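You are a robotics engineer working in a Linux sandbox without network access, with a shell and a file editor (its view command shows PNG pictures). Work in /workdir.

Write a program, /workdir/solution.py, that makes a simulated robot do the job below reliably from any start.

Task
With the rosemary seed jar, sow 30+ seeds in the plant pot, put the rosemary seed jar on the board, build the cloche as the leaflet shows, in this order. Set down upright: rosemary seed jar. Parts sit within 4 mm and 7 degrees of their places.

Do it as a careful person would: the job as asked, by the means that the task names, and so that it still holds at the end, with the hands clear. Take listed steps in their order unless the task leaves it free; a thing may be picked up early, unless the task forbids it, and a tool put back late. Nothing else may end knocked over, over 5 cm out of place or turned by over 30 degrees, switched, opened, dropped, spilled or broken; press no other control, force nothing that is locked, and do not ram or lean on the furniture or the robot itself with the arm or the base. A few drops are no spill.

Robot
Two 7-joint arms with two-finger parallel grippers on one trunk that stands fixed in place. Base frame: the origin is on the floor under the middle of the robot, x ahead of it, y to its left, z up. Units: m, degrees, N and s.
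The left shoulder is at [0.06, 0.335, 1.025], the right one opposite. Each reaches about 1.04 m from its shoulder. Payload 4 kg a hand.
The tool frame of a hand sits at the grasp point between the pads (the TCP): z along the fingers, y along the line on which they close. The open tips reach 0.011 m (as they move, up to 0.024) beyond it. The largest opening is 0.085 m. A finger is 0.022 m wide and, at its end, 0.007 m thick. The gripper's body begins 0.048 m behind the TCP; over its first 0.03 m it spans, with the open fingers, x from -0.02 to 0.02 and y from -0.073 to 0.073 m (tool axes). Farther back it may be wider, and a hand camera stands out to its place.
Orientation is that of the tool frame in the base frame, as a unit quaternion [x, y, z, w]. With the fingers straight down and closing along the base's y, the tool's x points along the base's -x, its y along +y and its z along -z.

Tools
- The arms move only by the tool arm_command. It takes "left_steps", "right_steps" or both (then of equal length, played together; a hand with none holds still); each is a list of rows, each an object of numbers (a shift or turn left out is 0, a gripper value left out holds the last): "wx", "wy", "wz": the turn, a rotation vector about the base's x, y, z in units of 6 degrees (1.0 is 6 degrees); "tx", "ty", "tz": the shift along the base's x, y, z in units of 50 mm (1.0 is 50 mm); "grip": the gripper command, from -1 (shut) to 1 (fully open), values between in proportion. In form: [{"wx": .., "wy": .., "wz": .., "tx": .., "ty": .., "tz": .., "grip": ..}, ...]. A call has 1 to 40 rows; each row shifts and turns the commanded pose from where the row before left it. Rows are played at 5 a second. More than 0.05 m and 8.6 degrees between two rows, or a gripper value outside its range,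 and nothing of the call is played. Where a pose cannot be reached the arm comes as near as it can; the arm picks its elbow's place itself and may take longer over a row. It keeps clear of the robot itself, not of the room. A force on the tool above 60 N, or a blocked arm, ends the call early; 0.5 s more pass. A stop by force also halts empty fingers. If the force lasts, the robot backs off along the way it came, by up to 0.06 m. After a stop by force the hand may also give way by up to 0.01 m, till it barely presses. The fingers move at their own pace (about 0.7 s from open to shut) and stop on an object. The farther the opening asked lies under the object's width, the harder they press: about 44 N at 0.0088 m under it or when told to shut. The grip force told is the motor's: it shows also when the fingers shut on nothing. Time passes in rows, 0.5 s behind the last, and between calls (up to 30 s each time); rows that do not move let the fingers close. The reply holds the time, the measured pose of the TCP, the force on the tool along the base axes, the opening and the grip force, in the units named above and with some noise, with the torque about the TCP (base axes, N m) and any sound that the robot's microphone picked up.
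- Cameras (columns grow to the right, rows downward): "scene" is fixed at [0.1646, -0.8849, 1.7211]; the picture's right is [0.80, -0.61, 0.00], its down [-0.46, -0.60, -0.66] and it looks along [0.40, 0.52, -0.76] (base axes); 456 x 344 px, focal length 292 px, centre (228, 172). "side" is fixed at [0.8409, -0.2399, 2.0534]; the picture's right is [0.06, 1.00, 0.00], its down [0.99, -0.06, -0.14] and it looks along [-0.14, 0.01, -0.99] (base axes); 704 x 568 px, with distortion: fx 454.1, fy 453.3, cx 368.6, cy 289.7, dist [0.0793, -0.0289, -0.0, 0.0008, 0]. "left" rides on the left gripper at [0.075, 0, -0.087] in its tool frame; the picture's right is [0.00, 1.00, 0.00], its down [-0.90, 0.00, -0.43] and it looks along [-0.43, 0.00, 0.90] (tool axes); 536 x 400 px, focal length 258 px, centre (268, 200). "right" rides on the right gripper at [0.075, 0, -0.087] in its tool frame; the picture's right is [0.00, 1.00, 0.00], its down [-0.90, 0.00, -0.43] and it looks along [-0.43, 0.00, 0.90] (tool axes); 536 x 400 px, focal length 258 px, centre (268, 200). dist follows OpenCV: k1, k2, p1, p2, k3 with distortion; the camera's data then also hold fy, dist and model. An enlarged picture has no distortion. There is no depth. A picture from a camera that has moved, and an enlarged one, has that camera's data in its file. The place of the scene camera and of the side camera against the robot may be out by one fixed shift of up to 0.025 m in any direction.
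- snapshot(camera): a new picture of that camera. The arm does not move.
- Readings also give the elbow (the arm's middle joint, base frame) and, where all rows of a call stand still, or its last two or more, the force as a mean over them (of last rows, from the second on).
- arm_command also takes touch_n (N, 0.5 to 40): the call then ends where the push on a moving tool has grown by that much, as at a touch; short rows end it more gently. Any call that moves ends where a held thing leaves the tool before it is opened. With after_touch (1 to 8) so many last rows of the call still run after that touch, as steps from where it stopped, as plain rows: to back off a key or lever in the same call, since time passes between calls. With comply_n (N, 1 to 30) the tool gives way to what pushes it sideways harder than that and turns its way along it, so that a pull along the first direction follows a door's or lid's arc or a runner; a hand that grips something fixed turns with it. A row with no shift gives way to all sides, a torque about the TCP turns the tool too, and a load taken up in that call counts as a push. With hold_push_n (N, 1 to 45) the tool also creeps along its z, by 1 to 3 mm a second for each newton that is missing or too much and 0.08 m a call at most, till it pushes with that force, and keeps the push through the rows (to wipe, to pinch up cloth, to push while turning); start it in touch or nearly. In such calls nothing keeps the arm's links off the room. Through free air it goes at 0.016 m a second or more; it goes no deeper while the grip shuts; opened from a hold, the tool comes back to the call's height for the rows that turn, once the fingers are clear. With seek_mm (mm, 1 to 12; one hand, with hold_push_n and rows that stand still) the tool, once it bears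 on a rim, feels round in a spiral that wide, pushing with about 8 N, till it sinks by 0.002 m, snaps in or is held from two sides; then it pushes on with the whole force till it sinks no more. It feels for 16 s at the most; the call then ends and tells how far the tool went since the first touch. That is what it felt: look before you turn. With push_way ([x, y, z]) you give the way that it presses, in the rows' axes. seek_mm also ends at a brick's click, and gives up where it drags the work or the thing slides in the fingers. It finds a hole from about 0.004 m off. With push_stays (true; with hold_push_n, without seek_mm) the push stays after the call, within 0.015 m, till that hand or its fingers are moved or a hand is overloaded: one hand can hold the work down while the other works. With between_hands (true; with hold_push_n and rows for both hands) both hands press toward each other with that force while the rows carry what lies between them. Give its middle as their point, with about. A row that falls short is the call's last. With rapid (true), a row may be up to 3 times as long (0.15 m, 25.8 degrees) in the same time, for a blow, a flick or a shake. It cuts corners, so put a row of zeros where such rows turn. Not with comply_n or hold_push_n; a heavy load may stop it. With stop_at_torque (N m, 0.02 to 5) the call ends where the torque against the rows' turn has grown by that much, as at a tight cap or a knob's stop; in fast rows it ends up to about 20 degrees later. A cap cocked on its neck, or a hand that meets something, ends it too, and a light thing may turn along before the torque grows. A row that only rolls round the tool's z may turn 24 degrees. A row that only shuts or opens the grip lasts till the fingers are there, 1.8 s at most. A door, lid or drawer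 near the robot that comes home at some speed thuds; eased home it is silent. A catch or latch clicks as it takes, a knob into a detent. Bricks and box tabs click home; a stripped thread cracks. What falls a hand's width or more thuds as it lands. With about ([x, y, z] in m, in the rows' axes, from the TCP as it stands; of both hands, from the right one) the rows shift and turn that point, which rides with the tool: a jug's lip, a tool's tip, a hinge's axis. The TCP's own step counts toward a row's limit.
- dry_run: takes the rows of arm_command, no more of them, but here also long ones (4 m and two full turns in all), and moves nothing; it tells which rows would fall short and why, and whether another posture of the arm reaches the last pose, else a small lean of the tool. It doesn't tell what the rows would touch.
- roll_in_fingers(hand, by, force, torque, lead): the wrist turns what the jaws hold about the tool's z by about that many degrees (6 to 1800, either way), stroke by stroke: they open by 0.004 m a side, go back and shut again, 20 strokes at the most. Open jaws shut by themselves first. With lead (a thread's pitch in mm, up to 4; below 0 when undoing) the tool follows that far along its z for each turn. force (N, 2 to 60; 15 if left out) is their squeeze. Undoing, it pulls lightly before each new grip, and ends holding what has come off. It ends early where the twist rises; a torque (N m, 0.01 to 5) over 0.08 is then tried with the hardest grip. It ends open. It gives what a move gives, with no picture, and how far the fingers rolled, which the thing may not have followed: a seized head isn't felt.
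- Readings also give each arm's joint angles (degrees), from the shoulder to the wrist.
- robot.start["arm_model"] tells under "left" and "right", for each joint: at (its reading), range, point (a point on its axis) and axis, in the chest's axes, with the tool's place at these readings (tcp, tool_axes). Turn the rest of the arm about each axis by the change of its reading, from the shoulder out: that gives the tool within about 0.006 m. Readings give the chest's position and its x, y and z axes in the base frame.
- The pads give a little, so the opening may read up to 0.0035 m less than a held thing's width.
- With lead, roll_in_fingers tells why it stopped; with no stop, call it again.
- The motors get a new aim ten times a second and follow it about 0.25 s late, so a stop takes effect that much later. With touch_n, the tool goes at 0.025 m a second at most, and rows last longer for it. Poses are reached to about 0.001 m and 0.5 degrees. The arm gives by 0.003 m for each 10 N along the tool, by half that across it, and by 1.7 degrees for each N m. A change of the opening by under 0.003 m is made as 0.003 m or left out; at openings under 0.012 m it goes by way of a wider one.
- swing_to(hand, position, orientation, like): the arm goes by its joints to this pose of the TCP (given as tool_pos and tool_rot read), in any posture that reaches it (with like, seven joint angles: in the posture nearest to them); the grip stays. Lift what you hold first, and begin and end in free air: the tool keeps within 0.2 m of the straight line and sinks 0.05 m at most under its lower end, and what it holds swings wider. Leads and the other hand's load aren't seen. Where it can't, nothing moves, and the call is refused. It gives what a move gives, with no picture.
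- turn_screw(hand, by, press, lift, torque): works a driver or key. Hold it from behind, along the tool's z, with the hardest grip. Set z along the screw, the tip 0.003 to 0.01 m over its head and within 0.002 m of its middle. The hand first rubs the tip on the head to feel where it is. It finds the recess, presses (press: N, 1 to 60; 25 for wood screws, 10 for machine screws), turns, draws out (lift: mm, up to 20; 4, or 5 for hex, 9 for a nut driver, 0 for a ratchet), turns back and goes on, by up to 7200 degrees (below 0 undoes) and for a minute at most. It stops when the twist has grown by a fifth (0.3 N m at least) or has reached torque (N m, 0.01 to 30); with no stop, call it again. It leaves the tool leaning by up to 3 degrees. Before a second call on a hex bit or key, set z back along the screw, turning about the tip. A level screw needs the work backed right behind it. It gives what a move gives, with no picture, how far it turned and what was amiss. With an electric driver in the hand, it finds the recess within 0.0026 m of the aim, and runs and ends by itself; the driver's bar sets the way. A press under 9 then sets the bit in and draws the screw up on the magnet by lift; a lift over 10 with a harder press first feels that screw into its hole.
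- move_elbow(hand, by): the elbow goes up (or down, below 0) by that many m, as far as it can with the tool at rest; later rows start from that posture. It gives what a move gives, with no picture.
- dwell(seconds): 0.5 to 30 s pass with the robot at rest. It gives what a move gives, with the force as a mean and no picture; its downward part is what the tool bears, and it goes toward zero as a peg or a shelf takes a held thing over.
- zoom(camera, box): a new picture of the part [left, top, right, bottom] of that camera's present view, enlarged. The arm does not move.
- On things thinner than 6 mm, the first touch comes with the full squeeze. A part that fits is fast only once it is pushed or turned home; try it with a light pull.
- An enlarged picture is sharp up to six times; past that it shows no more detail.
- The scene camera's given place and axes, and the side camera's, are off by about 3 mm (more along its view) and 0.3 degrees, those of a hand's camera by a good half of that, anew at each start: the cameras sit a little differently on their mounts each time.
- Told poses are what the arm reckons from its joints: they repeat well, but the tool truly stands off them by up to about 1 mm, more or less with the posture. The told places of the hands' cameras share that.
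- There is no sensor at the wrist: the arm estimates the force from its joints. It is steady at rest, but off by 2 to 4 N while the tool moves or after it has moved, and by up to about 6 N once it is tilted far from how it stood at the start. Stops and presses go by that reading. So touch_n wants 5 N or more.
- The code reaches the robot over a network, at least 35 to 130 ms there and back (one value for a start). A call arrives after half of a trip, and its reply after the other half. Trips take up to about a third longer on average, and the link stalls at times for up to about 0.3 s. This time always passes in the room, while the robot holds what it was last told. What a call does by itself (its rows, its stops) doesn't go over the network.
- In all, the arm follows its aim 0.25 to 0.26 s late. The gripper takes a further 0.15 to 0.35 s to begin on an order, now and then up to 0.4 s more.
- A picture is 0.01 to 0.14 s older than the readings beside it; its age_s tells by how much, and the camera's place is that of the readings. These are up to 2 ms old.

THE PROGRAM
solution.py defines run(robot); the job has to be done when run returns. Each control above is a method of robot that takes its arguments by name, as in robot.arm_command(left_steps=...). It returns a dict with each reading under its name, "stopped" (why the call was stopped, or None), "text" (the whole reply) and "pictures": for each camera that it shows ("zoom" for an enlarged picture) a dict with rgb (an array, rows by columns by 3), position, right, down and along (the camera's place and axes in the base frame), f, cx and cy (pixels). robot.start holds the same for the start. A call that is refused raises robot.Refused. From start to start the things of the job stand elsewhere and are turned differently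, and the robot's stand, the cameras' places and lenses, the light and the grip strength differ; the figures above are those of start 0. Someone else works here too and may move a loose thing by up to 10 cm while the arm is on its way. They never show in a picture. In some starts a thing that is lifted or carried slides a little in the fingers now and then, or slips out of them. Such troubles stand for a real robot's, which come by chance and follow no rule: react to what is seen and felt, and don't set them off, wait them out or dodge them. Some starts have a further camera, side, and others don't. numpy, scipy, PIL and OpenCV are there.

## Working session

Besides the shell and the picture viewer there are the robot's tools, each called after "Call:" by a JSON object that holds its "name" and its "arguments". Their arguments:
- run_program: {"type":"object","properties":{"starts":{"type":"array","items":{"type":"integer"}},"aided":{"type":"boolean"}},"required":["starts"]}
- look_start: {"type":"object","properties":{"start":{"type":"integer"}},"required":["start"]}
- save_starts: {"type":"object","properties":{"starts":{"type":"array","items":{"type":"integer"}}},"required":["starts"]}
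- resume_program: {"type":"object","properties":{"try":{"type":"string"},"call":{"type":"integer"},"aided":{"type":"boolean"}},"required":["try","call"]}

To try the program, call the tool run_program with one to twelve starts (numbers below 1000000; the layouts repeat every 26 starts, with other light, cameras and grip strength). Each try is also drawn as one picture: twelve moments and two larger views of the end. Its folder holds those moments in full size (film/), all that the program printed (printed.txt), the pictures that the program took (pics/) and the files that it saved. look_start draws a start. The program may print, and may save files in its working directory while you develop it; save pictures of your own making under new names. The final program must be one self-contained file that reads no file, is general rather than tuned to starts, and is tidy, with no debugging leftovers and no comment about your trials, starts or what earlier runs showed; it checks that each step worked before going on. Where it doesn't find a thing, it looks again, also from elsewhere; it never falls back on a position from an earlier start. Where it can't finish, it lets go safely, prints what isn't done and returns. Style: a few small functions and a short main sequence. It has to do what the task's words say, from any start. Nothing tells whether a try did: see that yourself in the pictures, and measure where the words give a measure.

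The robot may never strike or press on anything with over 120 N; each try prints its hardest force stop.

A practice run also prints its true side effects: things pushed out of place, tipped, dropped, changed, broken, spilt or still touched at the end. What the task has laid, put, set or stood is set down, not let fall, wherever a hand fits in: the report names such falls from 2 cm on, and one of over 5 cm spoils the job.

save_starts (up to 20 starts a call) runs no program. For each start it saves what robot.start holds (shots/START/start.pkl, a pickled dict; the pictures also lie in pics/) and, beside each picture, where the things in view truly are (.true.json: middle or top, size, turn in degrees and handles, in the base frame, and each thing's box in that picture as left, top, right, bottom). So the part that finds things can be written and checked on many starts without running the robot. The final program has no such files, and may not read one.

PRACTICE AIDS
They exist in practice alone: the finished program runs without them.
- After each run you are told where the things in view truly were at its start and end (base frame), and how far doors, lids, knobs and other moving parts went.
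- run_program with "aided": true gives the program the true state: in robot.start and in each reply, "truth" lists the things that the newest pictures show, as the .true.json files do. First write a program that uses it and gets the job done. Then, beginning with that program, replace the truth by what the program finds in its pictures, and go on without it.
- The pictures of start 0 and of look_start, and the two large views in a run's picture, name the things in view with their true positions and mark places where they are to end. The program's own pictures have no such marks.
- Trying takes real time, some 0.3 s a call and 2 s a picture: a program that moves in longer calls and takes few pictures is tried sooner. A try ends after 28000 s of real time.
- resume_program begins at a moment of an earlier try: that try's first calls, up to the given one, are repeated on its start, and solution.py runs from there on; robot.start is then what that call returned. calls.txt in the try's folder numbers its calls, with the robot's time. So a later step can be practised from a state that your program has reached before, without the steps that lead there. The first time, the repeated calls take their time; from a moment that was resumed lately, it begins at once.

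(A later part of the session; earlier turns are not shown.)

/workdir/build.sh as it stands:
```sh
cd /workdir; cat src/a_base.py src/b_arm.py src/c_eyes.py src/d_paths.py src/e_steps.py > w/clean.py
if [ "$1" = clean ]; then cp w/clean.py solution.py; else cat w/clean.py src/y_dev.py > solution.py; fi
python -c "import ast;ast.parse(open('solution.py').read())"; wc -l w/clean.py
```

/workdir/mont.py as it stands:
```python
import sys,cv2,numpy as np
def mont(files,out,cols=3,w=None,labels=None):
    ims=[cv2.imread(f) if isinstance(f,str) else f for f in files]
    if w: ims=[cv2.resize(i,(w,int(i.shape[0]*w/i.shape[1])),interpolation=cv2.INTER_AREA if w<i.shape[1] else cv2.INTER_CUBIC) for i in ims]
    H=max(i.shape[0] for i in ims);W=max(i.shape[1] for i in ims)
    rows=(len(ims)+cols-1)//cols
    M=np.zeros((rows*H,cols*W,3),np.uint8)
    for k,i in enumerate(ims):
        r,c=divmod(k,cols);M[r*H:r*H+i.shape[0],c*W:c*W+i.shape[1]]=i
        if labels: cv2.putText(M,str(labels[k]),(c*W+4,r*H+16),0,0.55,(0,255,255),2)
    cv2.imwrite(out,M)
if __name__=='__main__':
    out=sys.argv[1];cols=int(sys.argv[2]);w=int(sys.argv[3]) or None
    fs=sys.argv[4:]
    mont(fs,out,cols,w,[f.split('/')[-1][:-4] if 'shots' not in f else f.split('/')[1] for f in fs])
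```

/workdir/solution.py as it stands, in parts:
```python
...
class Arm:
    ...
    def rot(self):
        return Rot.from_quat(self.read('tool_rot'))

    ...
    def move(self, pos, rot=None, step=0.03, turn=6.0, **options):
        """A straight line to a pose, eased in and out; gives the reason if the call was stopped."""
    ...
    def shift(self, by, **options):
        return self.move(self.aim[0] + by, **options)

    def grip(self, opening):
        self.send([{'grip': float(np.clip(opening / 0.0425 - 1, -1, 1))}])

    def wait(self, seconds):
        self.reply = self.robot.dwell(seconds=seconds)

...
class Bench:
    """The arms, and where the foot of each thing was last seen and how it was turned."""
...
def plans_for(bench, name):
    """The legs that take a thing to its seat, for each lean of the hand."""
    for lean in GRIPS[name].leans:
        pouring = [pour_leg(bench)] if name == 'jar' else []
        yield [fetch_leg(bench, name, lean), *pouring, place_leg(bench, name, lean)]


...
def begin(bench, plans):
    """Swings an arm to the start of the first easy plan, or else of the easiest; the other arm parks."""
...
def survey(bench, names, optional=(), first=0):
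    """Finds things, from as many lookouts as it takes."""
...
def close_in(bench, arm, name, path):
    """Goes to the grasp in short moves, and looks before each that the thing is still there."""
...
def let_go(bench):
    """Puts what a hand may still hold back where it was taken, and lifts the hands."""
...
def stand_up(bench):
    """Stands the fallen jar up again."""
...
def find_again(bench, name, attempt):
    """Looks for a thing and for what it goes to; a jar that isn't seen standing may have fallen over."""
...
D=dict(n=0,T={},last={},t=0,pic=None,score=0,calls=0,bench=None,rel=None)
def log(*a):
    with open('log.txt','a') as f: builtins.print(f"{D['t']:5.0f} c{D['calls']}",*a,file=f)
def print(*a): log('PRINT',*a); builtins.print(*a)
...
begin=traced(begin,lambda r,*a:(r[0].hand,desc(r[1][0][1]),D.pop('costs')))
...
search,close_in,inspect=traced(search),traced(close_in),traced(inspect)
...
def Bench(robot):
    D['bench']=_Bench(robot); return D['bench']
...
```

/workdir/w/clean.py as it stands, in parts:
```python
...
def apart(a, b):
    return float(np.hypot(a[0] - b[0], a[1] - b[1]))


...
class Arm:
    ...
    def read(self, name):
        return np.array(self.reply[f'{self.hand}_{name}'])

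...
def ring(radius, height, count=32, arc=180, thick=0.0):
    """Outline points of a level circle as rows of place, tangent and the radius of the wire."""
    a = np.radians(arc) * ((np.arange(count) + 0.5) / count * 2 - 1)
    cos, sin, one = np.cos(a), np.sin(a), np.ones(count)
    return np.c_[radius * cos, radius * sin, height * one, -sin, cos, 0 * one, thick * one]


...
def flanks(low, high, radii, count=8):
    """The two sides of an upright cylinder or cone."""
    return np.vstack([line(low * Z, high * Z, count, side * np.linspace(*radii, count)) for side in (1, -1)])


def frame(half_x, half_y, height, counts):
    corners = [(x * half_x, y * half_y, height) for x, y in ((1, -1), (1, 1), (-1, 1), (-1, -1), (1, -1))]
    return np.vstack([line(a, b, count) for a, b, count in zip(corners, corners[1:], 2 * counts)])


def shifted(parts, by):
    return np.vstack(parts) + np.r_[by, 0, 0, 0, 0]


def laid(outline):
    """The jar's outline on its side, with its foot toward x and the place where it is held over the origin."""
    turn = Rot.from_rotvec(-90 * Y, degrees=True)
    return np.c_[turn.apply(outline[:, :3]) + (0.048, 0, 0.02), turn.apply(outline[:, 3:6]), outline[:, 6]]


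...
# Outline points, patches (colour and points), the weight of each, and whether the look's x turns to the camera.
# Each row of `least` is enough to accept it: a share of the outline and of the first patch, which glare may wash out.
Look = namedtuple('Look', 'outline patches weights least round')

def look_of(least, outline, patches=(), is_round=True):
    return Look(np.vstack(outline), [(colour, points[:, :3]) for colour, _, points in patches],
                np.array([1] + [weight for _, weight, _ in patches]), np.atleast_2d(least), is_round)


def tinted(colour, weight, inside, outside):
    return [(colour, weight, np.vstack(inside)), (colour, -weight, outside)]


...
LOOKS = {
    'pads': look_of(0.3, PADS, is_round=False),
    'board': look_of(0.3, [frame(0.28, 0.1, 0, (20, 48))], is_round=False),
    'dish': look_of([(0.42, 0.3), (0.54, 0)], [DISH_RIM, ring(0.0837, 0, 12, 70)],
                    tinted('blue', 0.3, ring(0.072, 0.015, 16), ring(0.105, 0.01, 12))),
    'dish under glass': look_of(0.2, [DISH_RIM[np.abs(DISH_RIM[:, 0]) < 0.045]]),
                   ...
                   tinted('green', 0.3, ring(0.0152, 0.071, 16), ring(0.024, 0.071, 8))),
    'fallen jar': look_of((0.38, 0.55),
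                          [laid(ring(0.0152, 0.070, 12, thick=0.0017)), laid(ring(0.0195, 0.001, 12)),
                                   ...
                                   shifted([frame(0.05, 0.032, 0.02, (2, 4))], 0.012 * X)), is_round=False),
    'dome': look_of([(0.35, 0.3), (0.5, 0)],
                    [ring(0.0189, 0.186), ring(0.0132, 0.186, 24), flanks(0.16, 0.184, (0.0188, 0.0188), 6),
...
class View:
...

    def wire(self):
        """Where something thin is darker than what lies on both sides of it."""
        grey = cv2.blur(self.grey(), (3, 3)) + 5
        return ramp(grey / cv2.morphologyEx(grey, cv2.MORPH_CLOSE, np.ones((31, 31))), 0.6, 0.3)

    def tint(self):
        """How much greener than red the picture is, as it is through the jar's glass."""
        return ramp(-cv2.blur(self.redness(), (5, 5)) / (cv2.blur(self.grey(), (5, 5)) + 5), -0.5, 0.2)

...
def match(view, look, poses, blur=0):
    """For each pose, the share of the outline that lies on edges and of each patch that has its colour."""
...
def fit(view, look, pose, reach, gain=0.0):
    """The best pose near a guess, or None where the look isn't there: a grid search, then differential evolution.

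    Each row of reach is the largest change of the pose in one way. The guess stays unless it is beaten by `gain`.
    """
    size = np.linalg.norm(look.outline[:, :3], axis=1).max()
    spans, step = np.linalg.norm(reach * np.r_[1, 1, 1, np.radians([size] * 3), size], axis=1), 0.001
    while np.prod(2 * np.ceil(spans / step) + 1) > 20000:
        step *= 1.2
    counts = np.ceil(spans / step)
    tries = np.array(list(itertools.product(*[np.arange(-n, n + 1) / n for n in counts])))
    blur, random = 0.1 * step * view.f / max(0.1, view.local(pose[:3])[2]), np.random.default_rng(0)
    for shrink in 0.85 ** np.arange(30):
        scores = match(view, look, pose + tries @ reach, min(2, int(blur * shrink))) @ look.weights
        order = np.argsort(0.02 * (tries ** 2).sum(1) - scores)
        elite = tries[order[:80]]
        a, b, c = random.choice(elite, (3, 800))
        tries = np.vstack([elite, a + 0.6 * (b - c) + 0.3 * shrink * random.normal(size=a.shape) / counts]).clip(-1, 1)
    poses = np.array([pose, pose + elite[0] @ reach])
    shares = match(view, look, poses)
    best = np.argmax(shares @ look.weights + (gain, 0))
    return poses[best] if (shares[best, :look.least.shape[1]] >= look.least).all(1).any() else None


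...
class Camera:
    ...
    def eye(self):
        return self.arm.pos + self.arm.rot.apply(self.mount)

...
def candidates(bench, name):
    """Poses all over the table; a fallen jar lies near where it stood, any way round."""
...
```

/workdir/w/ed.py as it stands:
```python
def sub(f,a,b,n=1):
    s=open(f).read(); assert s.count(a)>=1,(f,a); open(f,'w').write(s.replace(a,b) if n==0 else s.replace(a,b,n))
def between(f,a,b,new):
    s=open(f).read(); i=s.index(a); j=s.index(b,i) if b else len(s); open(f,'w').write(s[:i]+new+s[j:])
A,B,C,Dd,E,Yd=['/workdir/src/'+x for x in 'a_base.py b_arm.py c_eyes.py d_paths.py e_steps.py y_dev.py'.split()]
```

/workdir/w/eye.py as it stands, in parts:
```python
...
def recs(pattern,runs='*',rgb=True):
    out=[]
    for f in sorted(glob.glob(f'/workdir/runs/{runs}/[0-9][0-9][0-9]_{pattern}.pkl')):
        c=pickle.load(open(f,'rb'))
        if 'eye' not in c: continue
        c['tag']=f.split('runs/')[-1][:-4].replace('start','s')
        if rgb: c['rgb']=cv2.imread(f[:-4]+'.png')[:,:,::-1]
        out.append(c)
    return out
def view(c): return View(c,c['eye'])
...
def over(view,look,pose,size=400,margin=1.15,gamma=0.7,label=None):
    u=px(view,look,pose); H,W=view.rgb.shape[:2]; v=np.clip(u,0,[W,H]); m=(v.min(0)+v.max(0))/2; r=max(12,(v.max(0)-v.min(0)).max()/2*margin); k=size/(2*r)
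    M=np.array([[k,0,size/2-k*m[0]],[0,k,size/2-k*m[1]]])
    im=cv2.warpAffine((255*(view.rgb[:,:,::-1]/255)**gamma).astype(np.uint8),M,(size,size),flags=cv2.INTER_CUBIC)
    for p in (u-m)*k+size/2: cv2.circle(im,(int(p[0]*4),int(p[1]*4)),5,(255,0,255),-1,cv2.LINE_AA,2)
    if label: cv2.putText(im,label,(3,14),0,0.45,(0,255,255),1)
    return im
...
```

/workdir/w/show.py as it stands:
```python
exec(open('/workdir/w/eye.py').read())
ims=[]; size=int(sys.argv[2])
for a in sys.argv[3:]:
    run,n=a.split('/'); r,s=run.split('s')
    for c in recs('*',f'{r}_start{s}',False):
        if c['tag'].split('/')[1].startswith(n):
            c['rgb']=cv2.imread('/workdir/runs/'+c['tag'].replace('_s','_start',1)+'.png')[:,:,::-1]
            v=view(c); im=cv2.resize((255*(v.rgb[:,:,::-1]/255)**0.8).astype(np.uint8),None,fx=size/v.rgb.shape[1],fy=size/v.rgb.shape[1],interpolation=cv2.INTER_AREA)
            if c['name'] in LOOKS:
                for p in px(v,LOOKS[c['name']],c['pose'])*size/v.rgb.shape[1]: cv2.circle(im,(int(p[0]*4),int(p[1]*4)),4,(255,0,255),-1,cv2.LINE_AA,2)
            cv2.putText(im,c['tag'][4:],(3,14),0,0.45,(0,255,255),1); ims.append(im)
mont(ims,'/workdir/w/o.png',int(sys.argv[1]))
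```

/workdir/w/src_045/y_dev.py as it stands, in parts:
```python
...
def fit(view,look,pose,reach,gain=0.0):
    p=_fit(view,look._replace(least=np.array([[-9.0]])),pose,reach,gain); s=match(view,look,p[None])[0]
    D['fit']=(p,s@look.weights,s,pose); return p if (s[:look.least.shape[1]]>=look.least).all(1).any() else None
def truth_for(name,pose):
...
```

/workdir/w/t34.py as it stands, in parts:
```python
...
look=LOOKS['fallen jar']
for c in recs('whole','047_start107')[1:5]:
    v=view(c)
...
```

```bash
cd /workdir; sh build.sh; cat runs/052_start107/log.txt | sed -n '9,200p' | cut -c1-130 | grep -v END; python w/show.py 4 380 052s107/01{4,5,6,7,8,9} 052s107/020 052s107/039
```

```text
1240 w/clean.py
  103 c17   see 009_plug 0.58 1.00 d [2.4 2.3 0.0] err [0.4 2.3 0.0] 
  103 c18   see 010_pot 0.85 1.00 d [1.3 -2.2 0.0] err [0.3 2.8 0.0] 
  112 c19 begin ('right', 'y0 l36', ['l0', 'r0'])
  112 c24   see 012_fallen-jar 0.56 0.93 d [-1.3 1.4 0.0]  
  130 c26 begin ('left', 'y-128 l5', ['linf', 'rinf', 'l9', 'rinf', 'r1'])
  132 c29   see 013_fallen-jar 0.53 1.00 d [-1.0 -3.6 -1.4]  
  134 c31   see 014_fallen-jar 0.55 1.00 d [-0.3 -0.7 -0.4]  
  136 c33   see 015_fallen-jar 0.53 1.00 d [0.3 -0.0 0.2]  
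  137 c35   see 016_fallen-jar 0.51 0.94 d [-0.2 -0.2 0.3]  
  154 c46   see 017_held-jar 0.62 0.81 d [0.1 1.0 0.6] err [1.3 -1.0 0.2] tilt 1.4/1 w 38.3 f 18.6
  165 c51 stop: stopped in row 12 (left hand): the force on the tool changed F [0.1, -3.0, 4.2] w 0.0383 []
  165 c51 lower (True, 'foot 0.8000 aim 0.7950', [0.1, -3.0, 4.2])
  165 c52   see 018_held-jar 0.62 0.80 d [0.0 0.4 0.1] err [0.5 -0.6 0.0] tilt 0.5/0 w 38.3 f 19.4
  191 c56 begin ('left', 'y-60 l70', ['l15', 'r110'])
  192 c58   see 019_jar 0.60 1.00 d [1.6 0.5 0.0] err [1.8 0.1 0.0] 
  196 c60   see 020_jar 0.64 1.00 d [-1.1 -1.7 -0.6] err [0.7 -1.6 -0.6] 
  198 c62   see 021_jar 0.62 1.00 d [-0.3 0.3 0.1] err [0.4 -1.4 -0.5] 
  200 c64   see 022_jar 0.67 1.00 d [-0.4 0.4 0.4] err [0.0 -1.0 -0.1] 
  201 c66   see 023_jar 0.63 0.89 d [-0.2 -0.6 -0.0] err [-0.1 -1.6 -0.2] 
  207 c71   see 024_held-jar 0.63 0.98 d [-0.2 0.4 0.4] err [0.6 -1.2 -0.5] tilt 0.5/0 w 38.9 f 17.4
  226 c76   see 025_held-jar 0.59 1.00 d [-0.6 1.0 -0.8] err [0.0 -1.6 -1.6] tilt 1.7/0 w 38.9 f 17.0
  234 c82   see 026_pot 0.85 0.75 d [-0.1 -2.2 0.8] err [0.1 0.7 0.8] 
  261 c99   see 027_held-jar 0.61 1.00 d [0.5 -0.9 0.9] err [-0.7 -1.3 0.5] tilt 0.8/0 w 38.3 f 18.2
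  272 c103   see 028_held-jar 0.62 0.70 d [0.1 0.2 0.1] err [0.1 -0.4 0.0] tilt 0.3/1 w 38.3 f 18.8
  272 c103 bring_over ('y23 l70', ['l13', 'l11'])
  283 c108   see 029_held-jar 0.62 0.66 d [-0.2 0.1 -0.0] err [-0.5 -0.9 0.2] tilt 0.5/1 w 38.3 f 19.0
  289 c113 stop: stopped in row 10 (left hand): the force on the tool changed F [2.3, 0.6, 2.1] w 0.0383 []
  289 c113 lower (True, 'foot 0.8080 aim 0.8030', [2.3, 0.6, 2.1])
  289 c114   see 030_held-jar 0.64 0.72 d [0.1 0.0 -0.1] err [0.2 0.2 -0.0] tilt 0.2/1 w 38.3 f 18.3
  294 c117   see 031_jar 0.62 0.51 d [1.3 0.3 -0.7] err [0.6 0.7 -0.7] 
  294 c117 sits ('jar', True)
  308 c119 begin ('left', 'y0 l36', ['l2', 'r2'])
  308 c120   see 032_pot 0.81 1.00 d [-1.0 2.6 0.0] err [-0.8 3.2 0.8] 
  308 c121 count_seeds 167
  312 c122 begin ('left', 'y0 l36', ['l0', 'r0'])
  315 c124   see 033_dish 0.72 0.43 d [-0.4 -1.9 0.0] err [0.5 0.3 0.0] 
  336 c127 begin ('right', 'y-24 l70', ['l4', 'r1', 'l1'])
  336 c129   see 034_pot 0.77 1.00 d [1.9 -1.5 0.0] err [1.0 1.7 0.8] 
  340 c131   see 035_pot 0.75 1.00 d [-0.9 -0.7 0.5] err [0.1 1.0 1.3] 
  342 c133   see 036_pot 0.77 1.00 d [0.0 -0.2 -0.1] err [0.1 0.7 1.2] 
  344 c135   see 037_pot 0.82 1.00 d [0.1 -0.2 -0.3] err [0.2 0.6 0.9] 
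  346 c137   see 038_pot 0.72 1.00 d [0.7 -0.2 0.2] err [1.0 -0.6 1.1] 
  352 c142   see 039_held-pot 0.72 1.00 d [2.1 -0.1 0.1] err [0.2 0.0 1.5] tilt 0.7/0 w 77.5 f 3.9
  375 c148   see 040_held-pot 0.65 1.00 d [0.1 -0.3 -0.1] err [0.2 0.0 1.2] tilt 0.5/1 w 77.5 f 4.2
  375 c148 bring_over ('y-36 l70', ['r1'])
  379 c152   NOT 041_dish 0.35 0.09 d [3.2 0.8 0.0] err [3.7 1.2 0.0] 
  379 c153   see 042_held-pot 0.65 1.00 d [0.0 -0.2 0.0] err [0.5 0.2 2.2] tilt 0.3/0 w 77.5 f 3.7
  388 c158 lower (False, 'foot 0.8287 aim 0.8300', [2.1, 1.1, 1.0])
  388 c159   see 043_held-pot 0.66 1.00 d [2.8 -0.7 6.4] err [1.3 -0.2 0.1] tilt 1.1/0 w 79.9 f 0.7
  394 c163   see 044_pot 0.71 1.00 d [-0.4 -0.0 1.2] err [0.1 0.3 1.2] squash 0.036 
  394 c163 sits ('pot', True)
```

View /workdir/w/o.png

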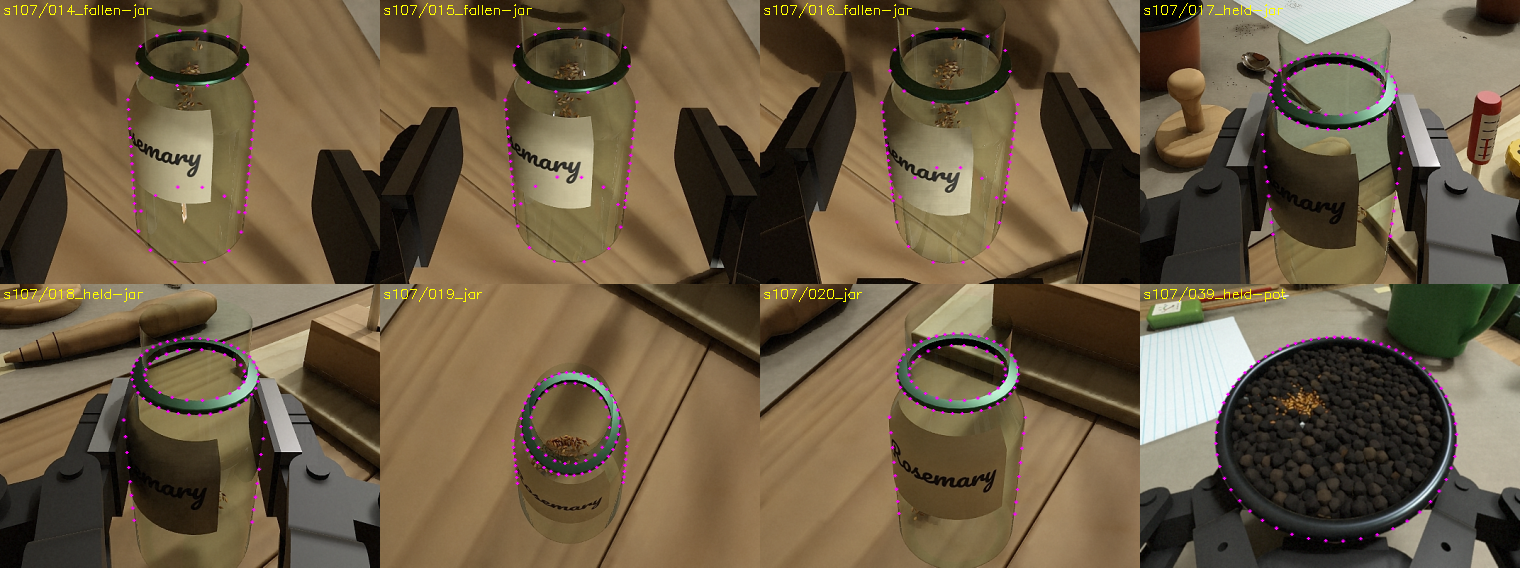

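```bash
cd /workdir; cat > w/x_topple.py <<'E'

def _run(robot):
    bench=Bench(robot); rng=np.random.default_rng(int(1e4*abs(robot.start['left_tool_pos'][0]))); way=int(rng.integers(3))
    survey(bench,['dish','board','stake','dome','plug','jar','pot'])
    for k in range(2):
        arm,path=begin(bench,plans_for(bench,'jar')); close_in(bench,arm,'jar',path); arm.grip(0.034); arm.wait(0.8)
        arm.shift(0.02*Z,step=0.008); way=(way+1)%3; r=arm.aim[1]
        r=[r*Rot.from_rotvec(45*Z,degrees=True),r*Rot.from_rotvec(-45*Z,degrees=True),Rot.from_rotvec(r.apply(Y)*40,degrees=True)*r][way]
        if way==2 and r.apply(Z)[2]>arm.aim[1].apply(Z)[2]: r=Rot.from_rotvec(-r.apply(Y)*80,degrees=True)*r
        arm.move(arm.aim[0]-0.012*Z,r,step=0.008,turn=4); arm.grip(0.085); arm.shift(arm.rot.apply(-0.09*Z),step=0.03); let_go(bench)
        log('TOPPLED',way)
        for attempt in range(2):
            try:
                find_again(bench,'jar',attempt)
                if 'fallen jar' in bench.at: log('FOUND',bench.at['fallen jar'].round(3),bench.yaw['fallen jar'].round(),D['T'].get('jar')); stand_up(bench); log('STOOD',D['T'].get('jar'))
                else: log('STANDING',bench.at['jar'],D['T'].get('jar'))
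                break
            except Setback as s: print('Setback',s); let_go(bench)
            except Trouble as s: print('Trouble',s); return
        survey(bench,['jar'])
E
sh build.sh; cat w/x_topple.py >> solution.py
```

```text
1240 w/clean.py
```

Call:
{"name": "run_program", "arguments": {"starts": [103,104,106,109,111,114], "aided": true}}

```text
start 103: the program ran to its end; ended at 305 s after 206 calls; force stops 0; side effects: none; picture: runs/053_start103/film.png
truly, at the start (base frame, m): rosemary seed jar middle [0.733, 0.283, 0.843], turned -94.0 degrees; plant pot middle [0.899, -0.053, 0.846], turned 93.0 degrees; board top [0.653, -0.102, 0.808], turned 95.0 degrees; cloche dish middle [0.653, -0.102, 0.826], turned 95.0 degrees; plant stake middle [0.716, -0.335, 0.869], turned 95.0 degrees; stem thermometer middle [0.629, -0.343, 0.869], turned 94.0 degrees; clear dome middle [0.637, 0.092, 0.901], turned 95.0 degrees; vent plug middle [0.615, -0.256, 0.82], turned 95.0 degrees; cloche board middle [0.653, -0.102, 0.804], turned 95.0 degrees; stake holder middle [0.671, -0.336, 0.823], turned 95.0 degrees
truly, at the end (base frame, m): rosemary seed jar middle [0.655, 0.315, 0.82], turned -54.0 degrees; plant pot middle [0.899, -0.053, 0.846], turned 93.0 degrees; board top [0.653, -0.102, 0.808], turned 95.0 degrees; cloche dish middle [0.653, -0.102, 0.826], turned 95.0 degrees; plant stake middle [0.716, -0.335, 0.869], turned 95.0 degrees; stem thermometer middle [0.629, -0.343, 0.869], turned 94.0 degrees; clear dome middle [0.637, 0.092, 0.901], turned 95.0 degrees; vent plug middle [0.615, -0.256, 0.82], turned 95.0 degrees
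truly, parts that move: seed drawer slides from 0 (shut) to 300 (open) mm: 0 at the start, 0 to 0 on the way, 0 at the end; kitchen scale tare button slides from 0 (shut) to 2 (open) mm: -0 at the start, -0 to -0 on the way, -0 at the end
Setback the fallen jar is not where it was
Setback the fallen jar is not where it was
EXC Traceback (most recent call last):
  File "solution.py", line 1340, in run
    try: _run(Spy(robot))
         ~~~~^^^^^^^^^^^^
  File "solution.py", line 1366, in _run
    survey(bench,['jar'])
    ~~~~~~^^^^^^^^^^^^^^^
  File "solution.py", line 852, in survey
    raise Trouble('not found: ' + ', '.join(missing))
<run_path>.Trouble: not found: jar

start 104: the program ran to its end; ended at 380 s after 242 calls; force stops 0; side effects: none; picture: runs/053_start104/film.png
truly, at the start (base frame, m): rosemary seed jar middle [0.697, 0.279, 0.843], turned -76.0 degrees; plant pot middle [0.924, -0.106, 0.846], turned 79.0 degrees; board top [0.656, -0.09, 0.808], turned -92.0 degrees; cloche dish middle [0.656, -0.09, 0.826], turned -92.0 degrees; plant stake middle [0.618, 0.144, 0.869], turned -92.0 degrees; stem thermometer middle [0.711, 0.146, 0.869], turned -92.0 degrees; clear dome middle [0.65, -0.285, 0.901], turned -92.0 degrees; vent plug middle [0.711, 0.058, 0.82], turned -92.0 degrees; cloche board middle [0.656, -0.09, 0.804], turned -92.0 degrees; stake holder middle [0.663, 0.144, 0.823], turned -92.0 degrees
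truly, at the end (base frame, m): rosemary seed jar middle [0.695, 0.281, 0.843], turned -138.0 degrees; plant pot middle [0.924, -0.106, 0.846], turned 79.0 degrees; board top [0.656, -0.09, 0.808], turned -92.0 degrees; cloche dish middle [0.656, -0.09, 0.826], turned -92.0 degrees; plant stake middle [0.618, 0.144, 0.869], turned -92.0 degrees; stem thermometer middle [0.711, 0.146, 0.869], turned -92.0 degrees; clear dome middle [0.65, -0.285, 0.901], turned -92.0 degrees; vent plug middle [0.711, 0.058, 0.82], turned -92.0 degrees
truly, parts that move: seed drawer slides from 0 (shut) to 300 (open) mm: 0 at the start, 0 to 0 on the way, 0 at the end; label drawer slides from 0 (shut) to 300 (open) mm: 0 at the start, 0 to 0 on the way, 0 at the end

start 106: the program ran to its end; ended at 323 s after 241 calls; force stops 0; side effects: rosemary seed jar was let fall 3 cm into its place; picture: runs/053_start106/film.png
truly, at the start (base frame, m): rosemary seed jar middle [0.68, 0.309, 0.843], turned -92.0 degrees; plant pot middle [0.893, -0.04, 0.846], turned 154.0 degrees; board top [0.665, -0.085, 0.81], turned 95.0 degrees; cloche dish middle [0.665, -0.085, 0.828], turned 95.0 degrees; plant stake middle [0.73, -0.318, 0.872], turned 95.0 degrees; stem thermometer middle [0.637, -0.325, 0.871], turned 95.0 degrees; clear dome middle [0.647, 0.109, 0.903], turned 95.0 degrees; vent plug middle [0.628, -0.239, 0.822], turned 95.0 degrees; cloche board middle [0.665, -0.085, 0.806], turned 95.0 degrees; stake holder middle [0.685, -0.319, 0.825], turned 95.0 degrees
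truly, at the end (base frame, m): rosemary seed jar middle [0.718, 0.31, 0.82], turned -83.0 degrees; plant pot middle [0.893, -0.04, 0.846], turned 154.0 degrees; board top [0.665, -0.085, 0.81], turned 95.0 degrees; cloche dish middle [0.665, -0.085, 0.828], turned 95.0 degrees; plant stake middle [0.73, -0.318, 0.872], turned 95.0 degrees; stem thermometer middle [0.637, -0.325, 0.871], turned 95.0 degrees; clear dome middle [0.647, 0.109, 0.903], turned 95.0 degrees; vent plug middle [0.628, -0.239, 0.822], turned 95.0 degrees
truly, parts that move: seed drawer slides from 0 (shut) to 300 (open) mm: 0 at the start, 0 to 0 on the way, 0 at the end; label drawer slides from 0 (shut) to 300 (open) mm: 0 at the start, 0 to 0 on the way, 0 at the end
Setback the fallen jar is not where it was
Setback the fallen jar is not where it was
EXC Traceback (most recent call last):
  File "solution.py", line 1340, in run
    try: _run(Spy(robot))
         ~~~~^^^^^^^^^^^^
  File "solution.py", line 1366, in _run
    survey(bench,['jar'])
    ~~~~~~^^^^^^^^^^^^^^^
  File "solution.py", line 852, in survey
    raise Trouble('not found: ' + ', '.join(missing))
<run_path>.Trouble: not found: jar

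start 109: the program ran to its end; ended at 395 s after 284 calls; force stops 0; side effects: rosemary seed jar was let fall 2 cm into its place; picture: runs/053_start109/film.png
truly, at the start (base frame, m): rosemary seed jar middle [0.673, 0.323, 0.843], turned -82.0 degrees; plant pot middle [0.883, -0.199, 0.846], turned 139.0 degrees; board top [0.653, -0.031, 0.808], turned -91.0 degrees; cloche dish middle [0.653, -0.031, 0.826], turned -91.0 degrees; plant stake middle [0.613, 0.202, 0.869], turned -91.0 degrees; stem thermometer middle [0.705, 0.205, 0.869], turned -91.0 degrees; clear dome middle [0.649, -0.226, 0.901], turned -91.0 degrees; vent plug middle [0.706, 0.118, 0.82], turned -91.0 degrees; cloche leaflet middle [0.665, -0.656, 0.933], turned -88.0 degrees; stake holder middle [0.658, 0.204, 0.823], turned -91.0 degrees
truly, at the end (base frame, m): rosemary seed jar middle [0.703, 0.274, 0.821], turned -133.0 degrees; plant pot middle [0.883, -0.199, 0.846], turned 139.0 degrees; board top [0.653, -0.031, 0.808], turned -91.0 degrees; cloche dish middle [0.653, -0.031, 0.826], turned -91.0 degrees; plant stake middle [0.613, 0.202, 0.869], turned -91.0 degrees; stem thermometer middle [0.705, 0.205, 0.869], turned -91.0 degrees; clear dome middle [0.649, -0.226, 0.901], turned -91.0 degrees; vent plug middle [0.706, 0.118, 0.82], turned -91.0 degrees
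truly, parts that move: seed drawer slides from 0 (shut) to 300 (open) mm: 0 at the start, 0 to 0 on the way, 0 at the end; label drawer slides from 0 (shut) to 300 (open) mm: 0 at the start, 0 to 0 on the way, 0 at the end
Setback the fallen jar is not where it was
Setback the fallen jar is not where it was
EXC Traceback (most recent call last):
  File "solution.py", line 1340, in run
    try: _run(Spy(robot))
         ~~~~^^^^^^^^^^^^
  File "solution.py", line 1366, in _run
    survey(bench,['jar'])
    ~~~~~~^^^^^^^^^^^^^^^
  File "solution.py", line 852, in survey
    raise Trouble('not found: ' + ', '.join(missing))
<run_path>.Trouble: not found: jar

start 111: the program ran to its end; ended at 304 s after 220 calls; force stops 0; side effects: none; picture: runs/053_start111/film.png
truly, at the start (base frame, m): rosemary seed jar middle [0.605, 0.307, 0.843], turned -77.0 degrees; plant pot middle [0.84, -0.025, 0.846], turned 120.0 degrees; board top [0.559, -0.049, 0.808], turned -89.0 degrees; cloche dish middle [0.559, -0.049, 0.826], turned -89.0 degrees; plant stake middle [0.51, 0.183, 0.869], turned -89.0 degrees; stem thermometer middle [0.603, 0.189, 0.869], turned -89.0 degrees; clear dome middle [0.563, -0.244, 0.901], turned -89.0 degrees; vent plug middle [0.607, 0.102, 0.82], turned -89.0 degrees; cloche board middle [0.559, -0.049, 0.804], turned -89.0 degrees; stake holder middle [0.555, 0.186, 0.823], turned -89.0 degrees; label drawer middle [0.621, -0.05, 0.689], slid to 0.0 (shut 0.0, open 0.3); plant label middle [0.745, -0.35, 0.804], turned -80.0 degrees
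truly, at the end (base frame, m): rosemary seed jar middle [0.586, 0.412, 0.82], turned 73.0 degrees; plant pot middle [0.84, -0.025, 0.846], turned 120.0 degrees; board top [0.559, -0.049, 0.808], turned -89.0 degrees; cloche dish middle [0.559, -0.049, 0.826], turned -89.0 degrees; plant stake middle [0.51, 0.183, 0.869], turned -89.0 degrees; stem thermometer middle [0.603, 0.189, 0.869], turned -89.0 degrees; clear dome middle [0.563, -0.244, 0.901], turned -89.0 degrees; vent plug middle [0.607, 0.102, 0.82], turned -89.0 degrees
truly, parts that move: label drawer slides from 0 (shut) to 300 (open) mm: 0 at the start, 0 to 0 on the way, 0 at the end; seed drawer slides from 0 (shut) to 300 (open) mm: 0 at the start, 0 to 0 on the way, 0 at the end; kitchen scale tare button slides from 0 (shut) to 2 (open) mm: -0 at the start, -0 to -0 on the way, -0 at the end
Setback the fallen jar is not where it was
Trouble not found: fallen jar

start 114: the program ran to its end; ended at 277 s after 214 calls; force stops 0; side effects: rosemary seed jar was let fall 3 cm into its place; picture: runs/053_start114/film.png
truly, at the start (base frame, m): rosemary seed jar middle [0.641, 0.372, 0.843], turned -77.0 degrees; plant pot middle [0.875, -0.016, 0.846], turned -42.0 degrees; board top [0.633, -0.036, 0.808], turned -90.0 degrees; cloche dish middle [0.633, -0.036, 0.826], turned -90.0 degrees; plant stake middle [0.587, 0.197, 0.869], turned -90.0 degrees; stem thermometer middle [0.68, 0.202, 0.869], turned -90.0 degrees; clear dome middle [0.633, -0.231, 0.901], turned -90.0 degrees; vent plug middle [0.683, 0.114, 0.82], turned -90.0 degrees; cloche board middle [0.633, -0.036, 0.804], turned -90.0 degrees; stake holder middle [0.632, 0.199, 0.823],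 turned -90.0 degrees
truly, at the end (base frame, m): rosemary seed jar middle [0.669, 0.38, 0.82], turned -67.0 degrees; plant pot middle [0.875, -0.016, 0.846], turned -42.0 degrees; board top [0.633, -0.036, 0.808], turned -90.0 degrees; cloche dish middle [0.633, -0.036, 0.826], turned -90.0 degrees; plant stake middle [0.587, 0.197, 0.869], turned -90.0 degrees; stem thermometer middle [0.68, 0.202, 0.869], turned -90.0 degrees; clear dome middle [0.633, -0.231, 0.901], turned -90.0 degrees; vent plug middle [0.683, 0.114, 0.82], turned -90.0 degrees
truly, parts that move: seed drawer slides from 0 (shut) to 300 (open) mm: 0 at the start, 0 to 0 on the way, 0 at the end; label drawer slides from 0 (shut) to 300 (open) mm: 0 at the start, 0 to 0 on the way, 0 at the end; kitchen scale tare button slides from 0 (shut) to 2 (open) mm: -0 at the start, -0 to -0 on the way, -0 at the end
Setback the fallen jar is not where it was
Setback the fallen jar is not where it was
EXC Traceback (most recent call last):
  File "solution.py", line 1340, in run
    try: _run(Spy(robot))
         ~~~~^^^^^^^^^^^^
  File "solution.py", line 1366, in _run
    survey(bench,['jar'])
    ~~~~~~^^^^^^^^^^^^^^^
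  File "solution.py", line 852, in survey
    raise Trouble('not found: ' + ', '.join(missing))
<run_path>.Trouble: not found: jar
```

```bash
cd /workdir; sh build.sh; grep -E "FOUND|STOOD|STANDING|TOPPLED|PRINT Setb" runs/053*/log.txt | sed "s/runs.053_start//; s/.log.txt//; s/{'name.*centre'//; s/'size.*//" | cut -c1-120; python - <<'E'
exec(open('/workdir/w/eye.py').read())
look=LOOKS['fallen jar']; ims=[]
for c in recs('fallen-jar','053*'):
    t=c['truth'].get('jar'); d=apart(c['pose'],t['centre'])*1000 if t else 999
    if c['ok'] or d<15 or c['ctx']!='search':
        print(c['tag'][4:12],c['ctx'],c['ok'],c['shares'],'d %.0f'%d)
        if d>15 or not c['ok']: ims.append(over(view(c),look,c['pose'],300,1.6,label=c['tag'][4:12]))
mont(ims[:15],'/workdir/w/o.png',5)
E
```

```text
1240 w/clean.py
103:   79 c36 TOPPLED 0
103:  137 c91 FOUND [0.65  0.312 0.8  ] 36.0 : [0.655, 0.315, 0.82], 
103:  159 c97 PRINT Setback the fallen jar is not where it was
103:  212 c151 FOUND [0.65  0.312 0.8  ] 36.0 : [0.655, 0.315, 0.82], 
103:  233 c157 PRINT Setback the fallen jar is not where it was
104:   82 c37 TOPPLED 0
104:  139 c93 FOUND [0.664 0.255 0.8  ] 42.0 : [0.668, 0.26, 0.82], 
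104:  196 c123 STOOD : [0.696, 0.28, 0.843], 
104:  248 c150 TOPPLED 1
104:  304 c205 FOUND [0.729 0.311 0.8  ] 256.0 : [0.727, 0.308, 0.82], 
104:  369 c235 STOOD : [0.695, 0.281, 0.843], 
106:   85 c37 TOPPLED 2
106:  169 c104 FOUND [0.724 0.313 0.801] 188.0 : [0.718, 0.31, 0.82], 
106:  188 c115 PRINT Setback the fallen jar is not where it was
106:  257 c182 FOUND [0.724 0.313 0.801] 188.0 : [0.718, 0.31, 0.82], 
106:  275 c193 PRINT Setback the fallen jar is not where it was
109:   64 c37 TOPPLED 1
109:   67 c44 STANDING [0.684305   0.29148117 0.80116935] : [0.684, 0.292, 0.843], 
109:  125 c70 TOPPLED 2
109:  229 c145 FOUND [0.706 0.269 0.8  ] 132.0 : [0.703, 0.274, 0.821], 
109:  245 c152 PRINT Setback the fallen jar is not where it was
109:  328 c227 FOUND [0.706 0.268 0.8  ] 132.0 : [0.703, 0.274, 0.821], 
109:  346 c236 PRINT Setback the fallen jar is not where it was
111:   76 c36 TOPPLED 0
111:  182 c120 FOUND [0.615 0.255 0.8  ] 90.0 : [0.586, 0.412, 0.82], 
111:  196 c125 PRINT Setback the fallen jar is not where it was
114:   81 c36 TOPPLED 2
114:  137 c93 FOUND [0.642 0.248 0.8  ] 90.0 : [0.669, 0.38, 0.82], 
114:  161 c101 PRINT Setback the fallen jar is not where it was
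114:  208 c158 FOUND [0.642 0.248 0.8  ] 91.0 : [0.669, 0.38, 0.82], 
114:  232 c166 PRINT Setback the fallen jar is not where it was
s103/044 search True [0.58 0.83 0.44 0.27] d 6
s103/045 close_in False [0.5  0.5  0.46 0.3 ] d 5
s103/073 search True [0.59 0.81 0.44 0.27] d 6
s103/074 close_in False [0.51 0.48 0.45 0.31] d 5
s104/045 search True [0.56 0.94 0.47 0.2 ] d 7
s104/046 close_in True [0.49 0.82 0.4  0.11] d 7
s104/047 close_in True [0.47 0.89 0.38 0.1 ] d 6
s104/048 close_in True [0.43 0.87 0.37 0.14] d 5
s104/049 close_in True [0.48 0.77 0.37 0.22] d 6
s104/087 search True [0.47 0.93 0.4  0.21] d 4
s104/088 close_in True [0.52 0.99 0.53 0.2 ] d 4
s104/089 close_in True [0.52 1.   0.54 0.21] d 5
s104/090 close_in True [0.53 1.   0.55 0.25] d 4
s104/091 close_in True [0.55 1.   0.47 0.22] d 5
s106/050 search True [0.56 0.85 0.43 0.31] d 6
s106/051 close_in True [0.58 0.88 0.56 0.26] d 5
s106/052 close_in True [0.61 0.76 0.56 0.27] d 5
s106/053 close_in True [0.59 0.62 0.52 0.29] d 5
s106/054 close_in False [0.52 0.39 0.42 0.28] d 4
s106/089 search True [0.57 0.83 0.42 0.31] d 6
s106/090 close_in True [0.59 0.87 0.57 0.26] d 5
s106/091 close_in True [0.58 0.77 0.56 0.26] d 5
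s106/092 close_in True [0.59 0.61 0.53 0.28] d 5
s106/093 close_in False [0.49 0.3  0.43 0.28] d 4
s109/065 search True [0.45 0.83 0.41 0.29] d 5
s109/066 close_in True [0.46 0.58 0.38 0.23] d 6
s109/067 close_in False [0.36 0.79 0.42 0.22] d 4
s109/106 search True [0.44 0.85 0.41 0.3 ] d 7
s109/107 close_in True [0.41 0.67 0.4  0.22] d 7
s109/108 close_in True [0.42 0.56 0.4  0.22] d 6
s109/109 close_in False [0.41 0.54 0.4  0.24] d 5
s111/043 search False [0.55 0.31 0.57 0.36] d 7
s111/048 search False [0.52 0.49 0.58 0.37] d 6
s111/053 search False [0.43 0.41 0.63 0.37] d 7
s111/059 search True [0.42 1.   0.4  0.48] d 160
s111/060 close_in False [0.14 0.57 0.4  0.25] d 172
s111/088 search False [0.49 0.28 0.57 0.37] d 7
s111/093 search False [0.47 0.49 0.58 0.37] d 5
s111/098 search False [0.43 0.44 0.63 0.36] d 7
s114/045 search True [0.4  0.96 0.25 0.26] d 135
s114/046 close_in True [0.4  0.7  0.27 0.25] d 135
s114/047 close_in False [0.35 0.74 0.23 0.16] d 137
s114/077 search True [0.4  0.97 0.25 0.26] d 135
s114/078 close_in True [0.4  0.64 0.28 0.25] d 134
s114/079 close_in False [0.34 0.71 0.23 0.16] d 135
```

View /workdir/w/o.png

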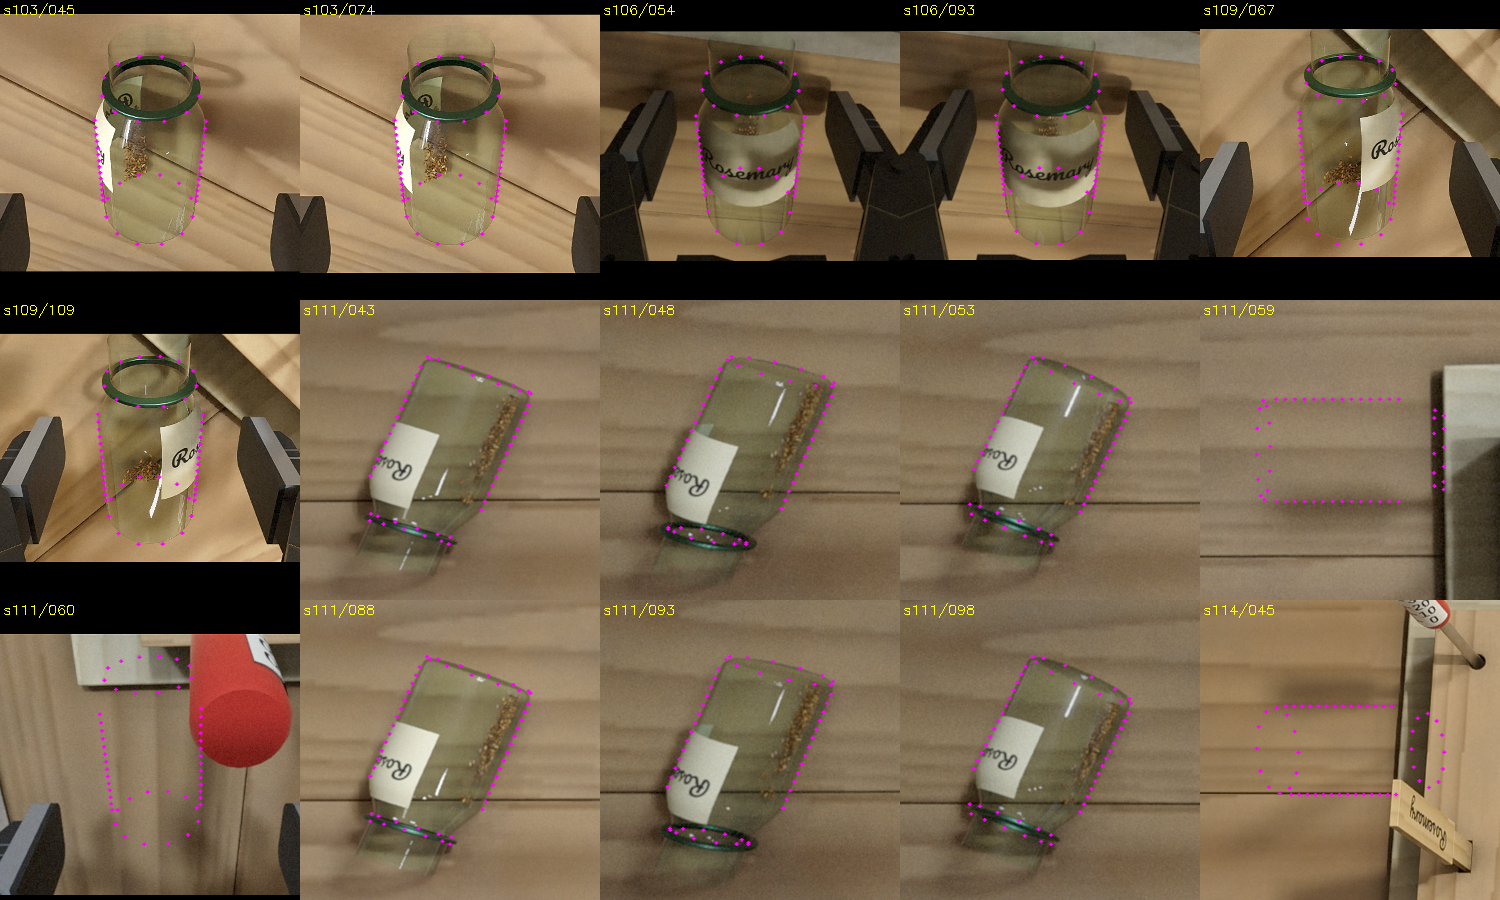

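```bash
cd /workdir; python - <<'E'
exec(open('w/ed.py').read())
between(C,"    def wire(self)","    def tint(self)","")
between(C,"    'fallen jar': look_of(","    'dome': look_of([(0.35",'''    'fallen jar': look_of((0.34, 0, 0.08),
                          [laid(ring(0.0152, 0.070, 12, thick=0.0017)), laid(ring(0.0195, 0.001, 12)),
                           laid(flanks(0.004, 0.056, (0.0201, 0.0201), 14))],
                          tinted('tint', 0.6, shifted([frame(0.018, 0.011, 0.02, (1, 3))], 0.02 * X),
                                 shifted([frame(0.05, 0.032, 0.02, (2, 4))], 0.012 * X)), is_round=False),
''')
sub(C,"""# Each row of `least` is enough to accept it: a share of the outline and of the first patch, which glare may wash out.
""","""# Each row of `least` is enough to accept it: a share of the outline, a share of the first patch, which glare may wash
# out, and that patch's lead over the second.
""")
sub(C,"""    return poses[best] if (shares[best, :look.least.shape[1]] >= look.least).all(1).any() else None
""","""    evidence = np.r_[shares[best, :2], -np.diff(shares[best, 1:3])]
    return poses[best] if (evidence[:look.least.shape[1]] >= look.least).all(1).any() else None
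""")
sub(Yd,"(s[:look.least.shape[1]]>=","(np.r_[s[:2],-np.diff(s[1:3])][:look.least.shape[1]]>=")
E
sh build.sh; cat > w/t36.py <<'E'
exec(open('/workdir/w/eye.py').read())
from multiprocessing import Pool
look=LOOKS['fallen jar']; home={'103':(.733,.283),'104':(.697,.279),'106':(.68,.309),'109':(.684,.292),'111':(.605,.307),'114':(.641,.372),'107':(.65,.39)}
cs=[c for r in('053*','047_start107') for c in recs('whole',r,False) if c['truth'].get('jar',{}).get('tilt',0)>60]
seen=set(); cs=[c for c in cs if (k:=(c['tag'][:8],tuple(c['eye'].round(1)),tuple(c['truth']['jar']['centre']))) not in seen and not seen.add(k)]
def job(i):
    c=cs[i]; c['rgb']=cv2.imread('/workdir/runs/'+c['tag'].replace('_s','_start',1)+'.png')[:,:,::-1]; v=view(c)
    class b: at={'jar':np.r_[home[c['tag'][5:8]],0.8]}
    grid=candidates(b,'fallen jar'); S=np.concatenate([match(v,look,p,2) for p in np.array_split(grid,20)]); out=[]
    for w in (0.3,0.6,1.0,1.5,None):
        s=S@[1,w,-w] if w else S[:,0]+1.5*np.minimum(S[:,1]-S[:,2],0.15)
        for k in range(9):
            g=grid[np.argmax(s)]
            if apart(g,c['truth']['jar']['centre'])<0.016: break
            s[np.linalg.norm(grid[:,:3]-g[:3],axis=1)<0.03]=-9
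        out.append(k)
    return out
with Pool(2) as P: R=np.array(P.map(job,range(len(cs))))
for s in home: print(s,[tuple(map(int,r)) for c,r in zip(cs,R) if c['tag'][5:8]==s])
print((R<4).mean(0),(R==0).mean(0))
T=[];F=[]
for c in recs('fallen-jar','05[1-3]*'):
    if c['ctx']!='search' or 'jar' not in c['truth'] and False: continue
    m=match(view(c),look,c['pose'][None])[0]; t=c['truth'].get('jar')
    (T if t and apart(c['pose'],t['centre'])<0.015 else F).append((m[0],m[1]-m[2]))
T,F=np.array(T),np.array(F); print('true min',T.min(0),len(T),'false accepted',F[(F[:,0]>0.32)&(F[:,1]>0.06)],len(F))
E
time python w/t36.py
```

```text
1236 w/clean.py
103 [(1, 1, 8, 8, 1), (1, 8, 8, 8, 1), (5, 8, 8, 8, 3), (5, 6, 8, 8, 8), (0, 1, 1, 3, 1)]
104 [(4, 1, 1, 0, 5), (3, 2, 8, 8, 2), (5, 1, 0, 0, 6), (8, 7, 5, 8, 8), (8, 4, 8, 8, 3), (1, 8, 8, 8, 1), (3, 2, 2, 2, 4), (8, 6, 5, 8, 0), (3, 1, 8, 8, 1), (2, 3, 8, 5, 2)]
106 [(8, 8, 3, 0, 8), (8, 8, 1, 1, 8), (8, 8, 8, 7, 8), (8, 8, 1, 0, 8), (8, 8, 8, 8, 8)]
109 [(7, 8, 8, 8, 5), (8, 5, 5, 5, 3), (8, 8, 8, 8, 3), (8, 8, 8, 8, 2), (8, 5, 4, 4, 7)]
111 [(4, 2, 8, 8, 3), (3, 2, 1, 1, 6), (8, 8, 8, 8, 8), (8, 8, 5, 4, 8), (8, 8, 8, 8, 8)]
114 [(8, 4, 4, 4, 4), (8, 8, 8, 8, 2), (7, 3, 3, 4, 3), (8, 5, 2, 1, 5), (8, 8, 6, 0, 8)]
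107 [(0, 0, 2, 3, 0), (8, 8, 6, 1, 1), (1, 1, 1, 2, 0), (8, 3, 2, 0, 2), (8, 8, 8, 8, 8)]
[0.28 0.35 0.33 0.35 0.5 ] [0.05 0.03 0.03 0.15 0.07]
true min [0.43 0.11] 20 false accepted [[0.44 0.15]
 [0.43 0.17]
 [0.33 0.22]
 [0.32 0.2 ]
 [0.34 0.19]
 [0.33 0.11]
 [0.43 0.12]
 [0.34 0.16]
 [0.35 0.18]
 [0.45 0.07]
 [0.41 0.06]] 73
real	0m50.613s
user	1m32.953s
sys	0m4.759s
```

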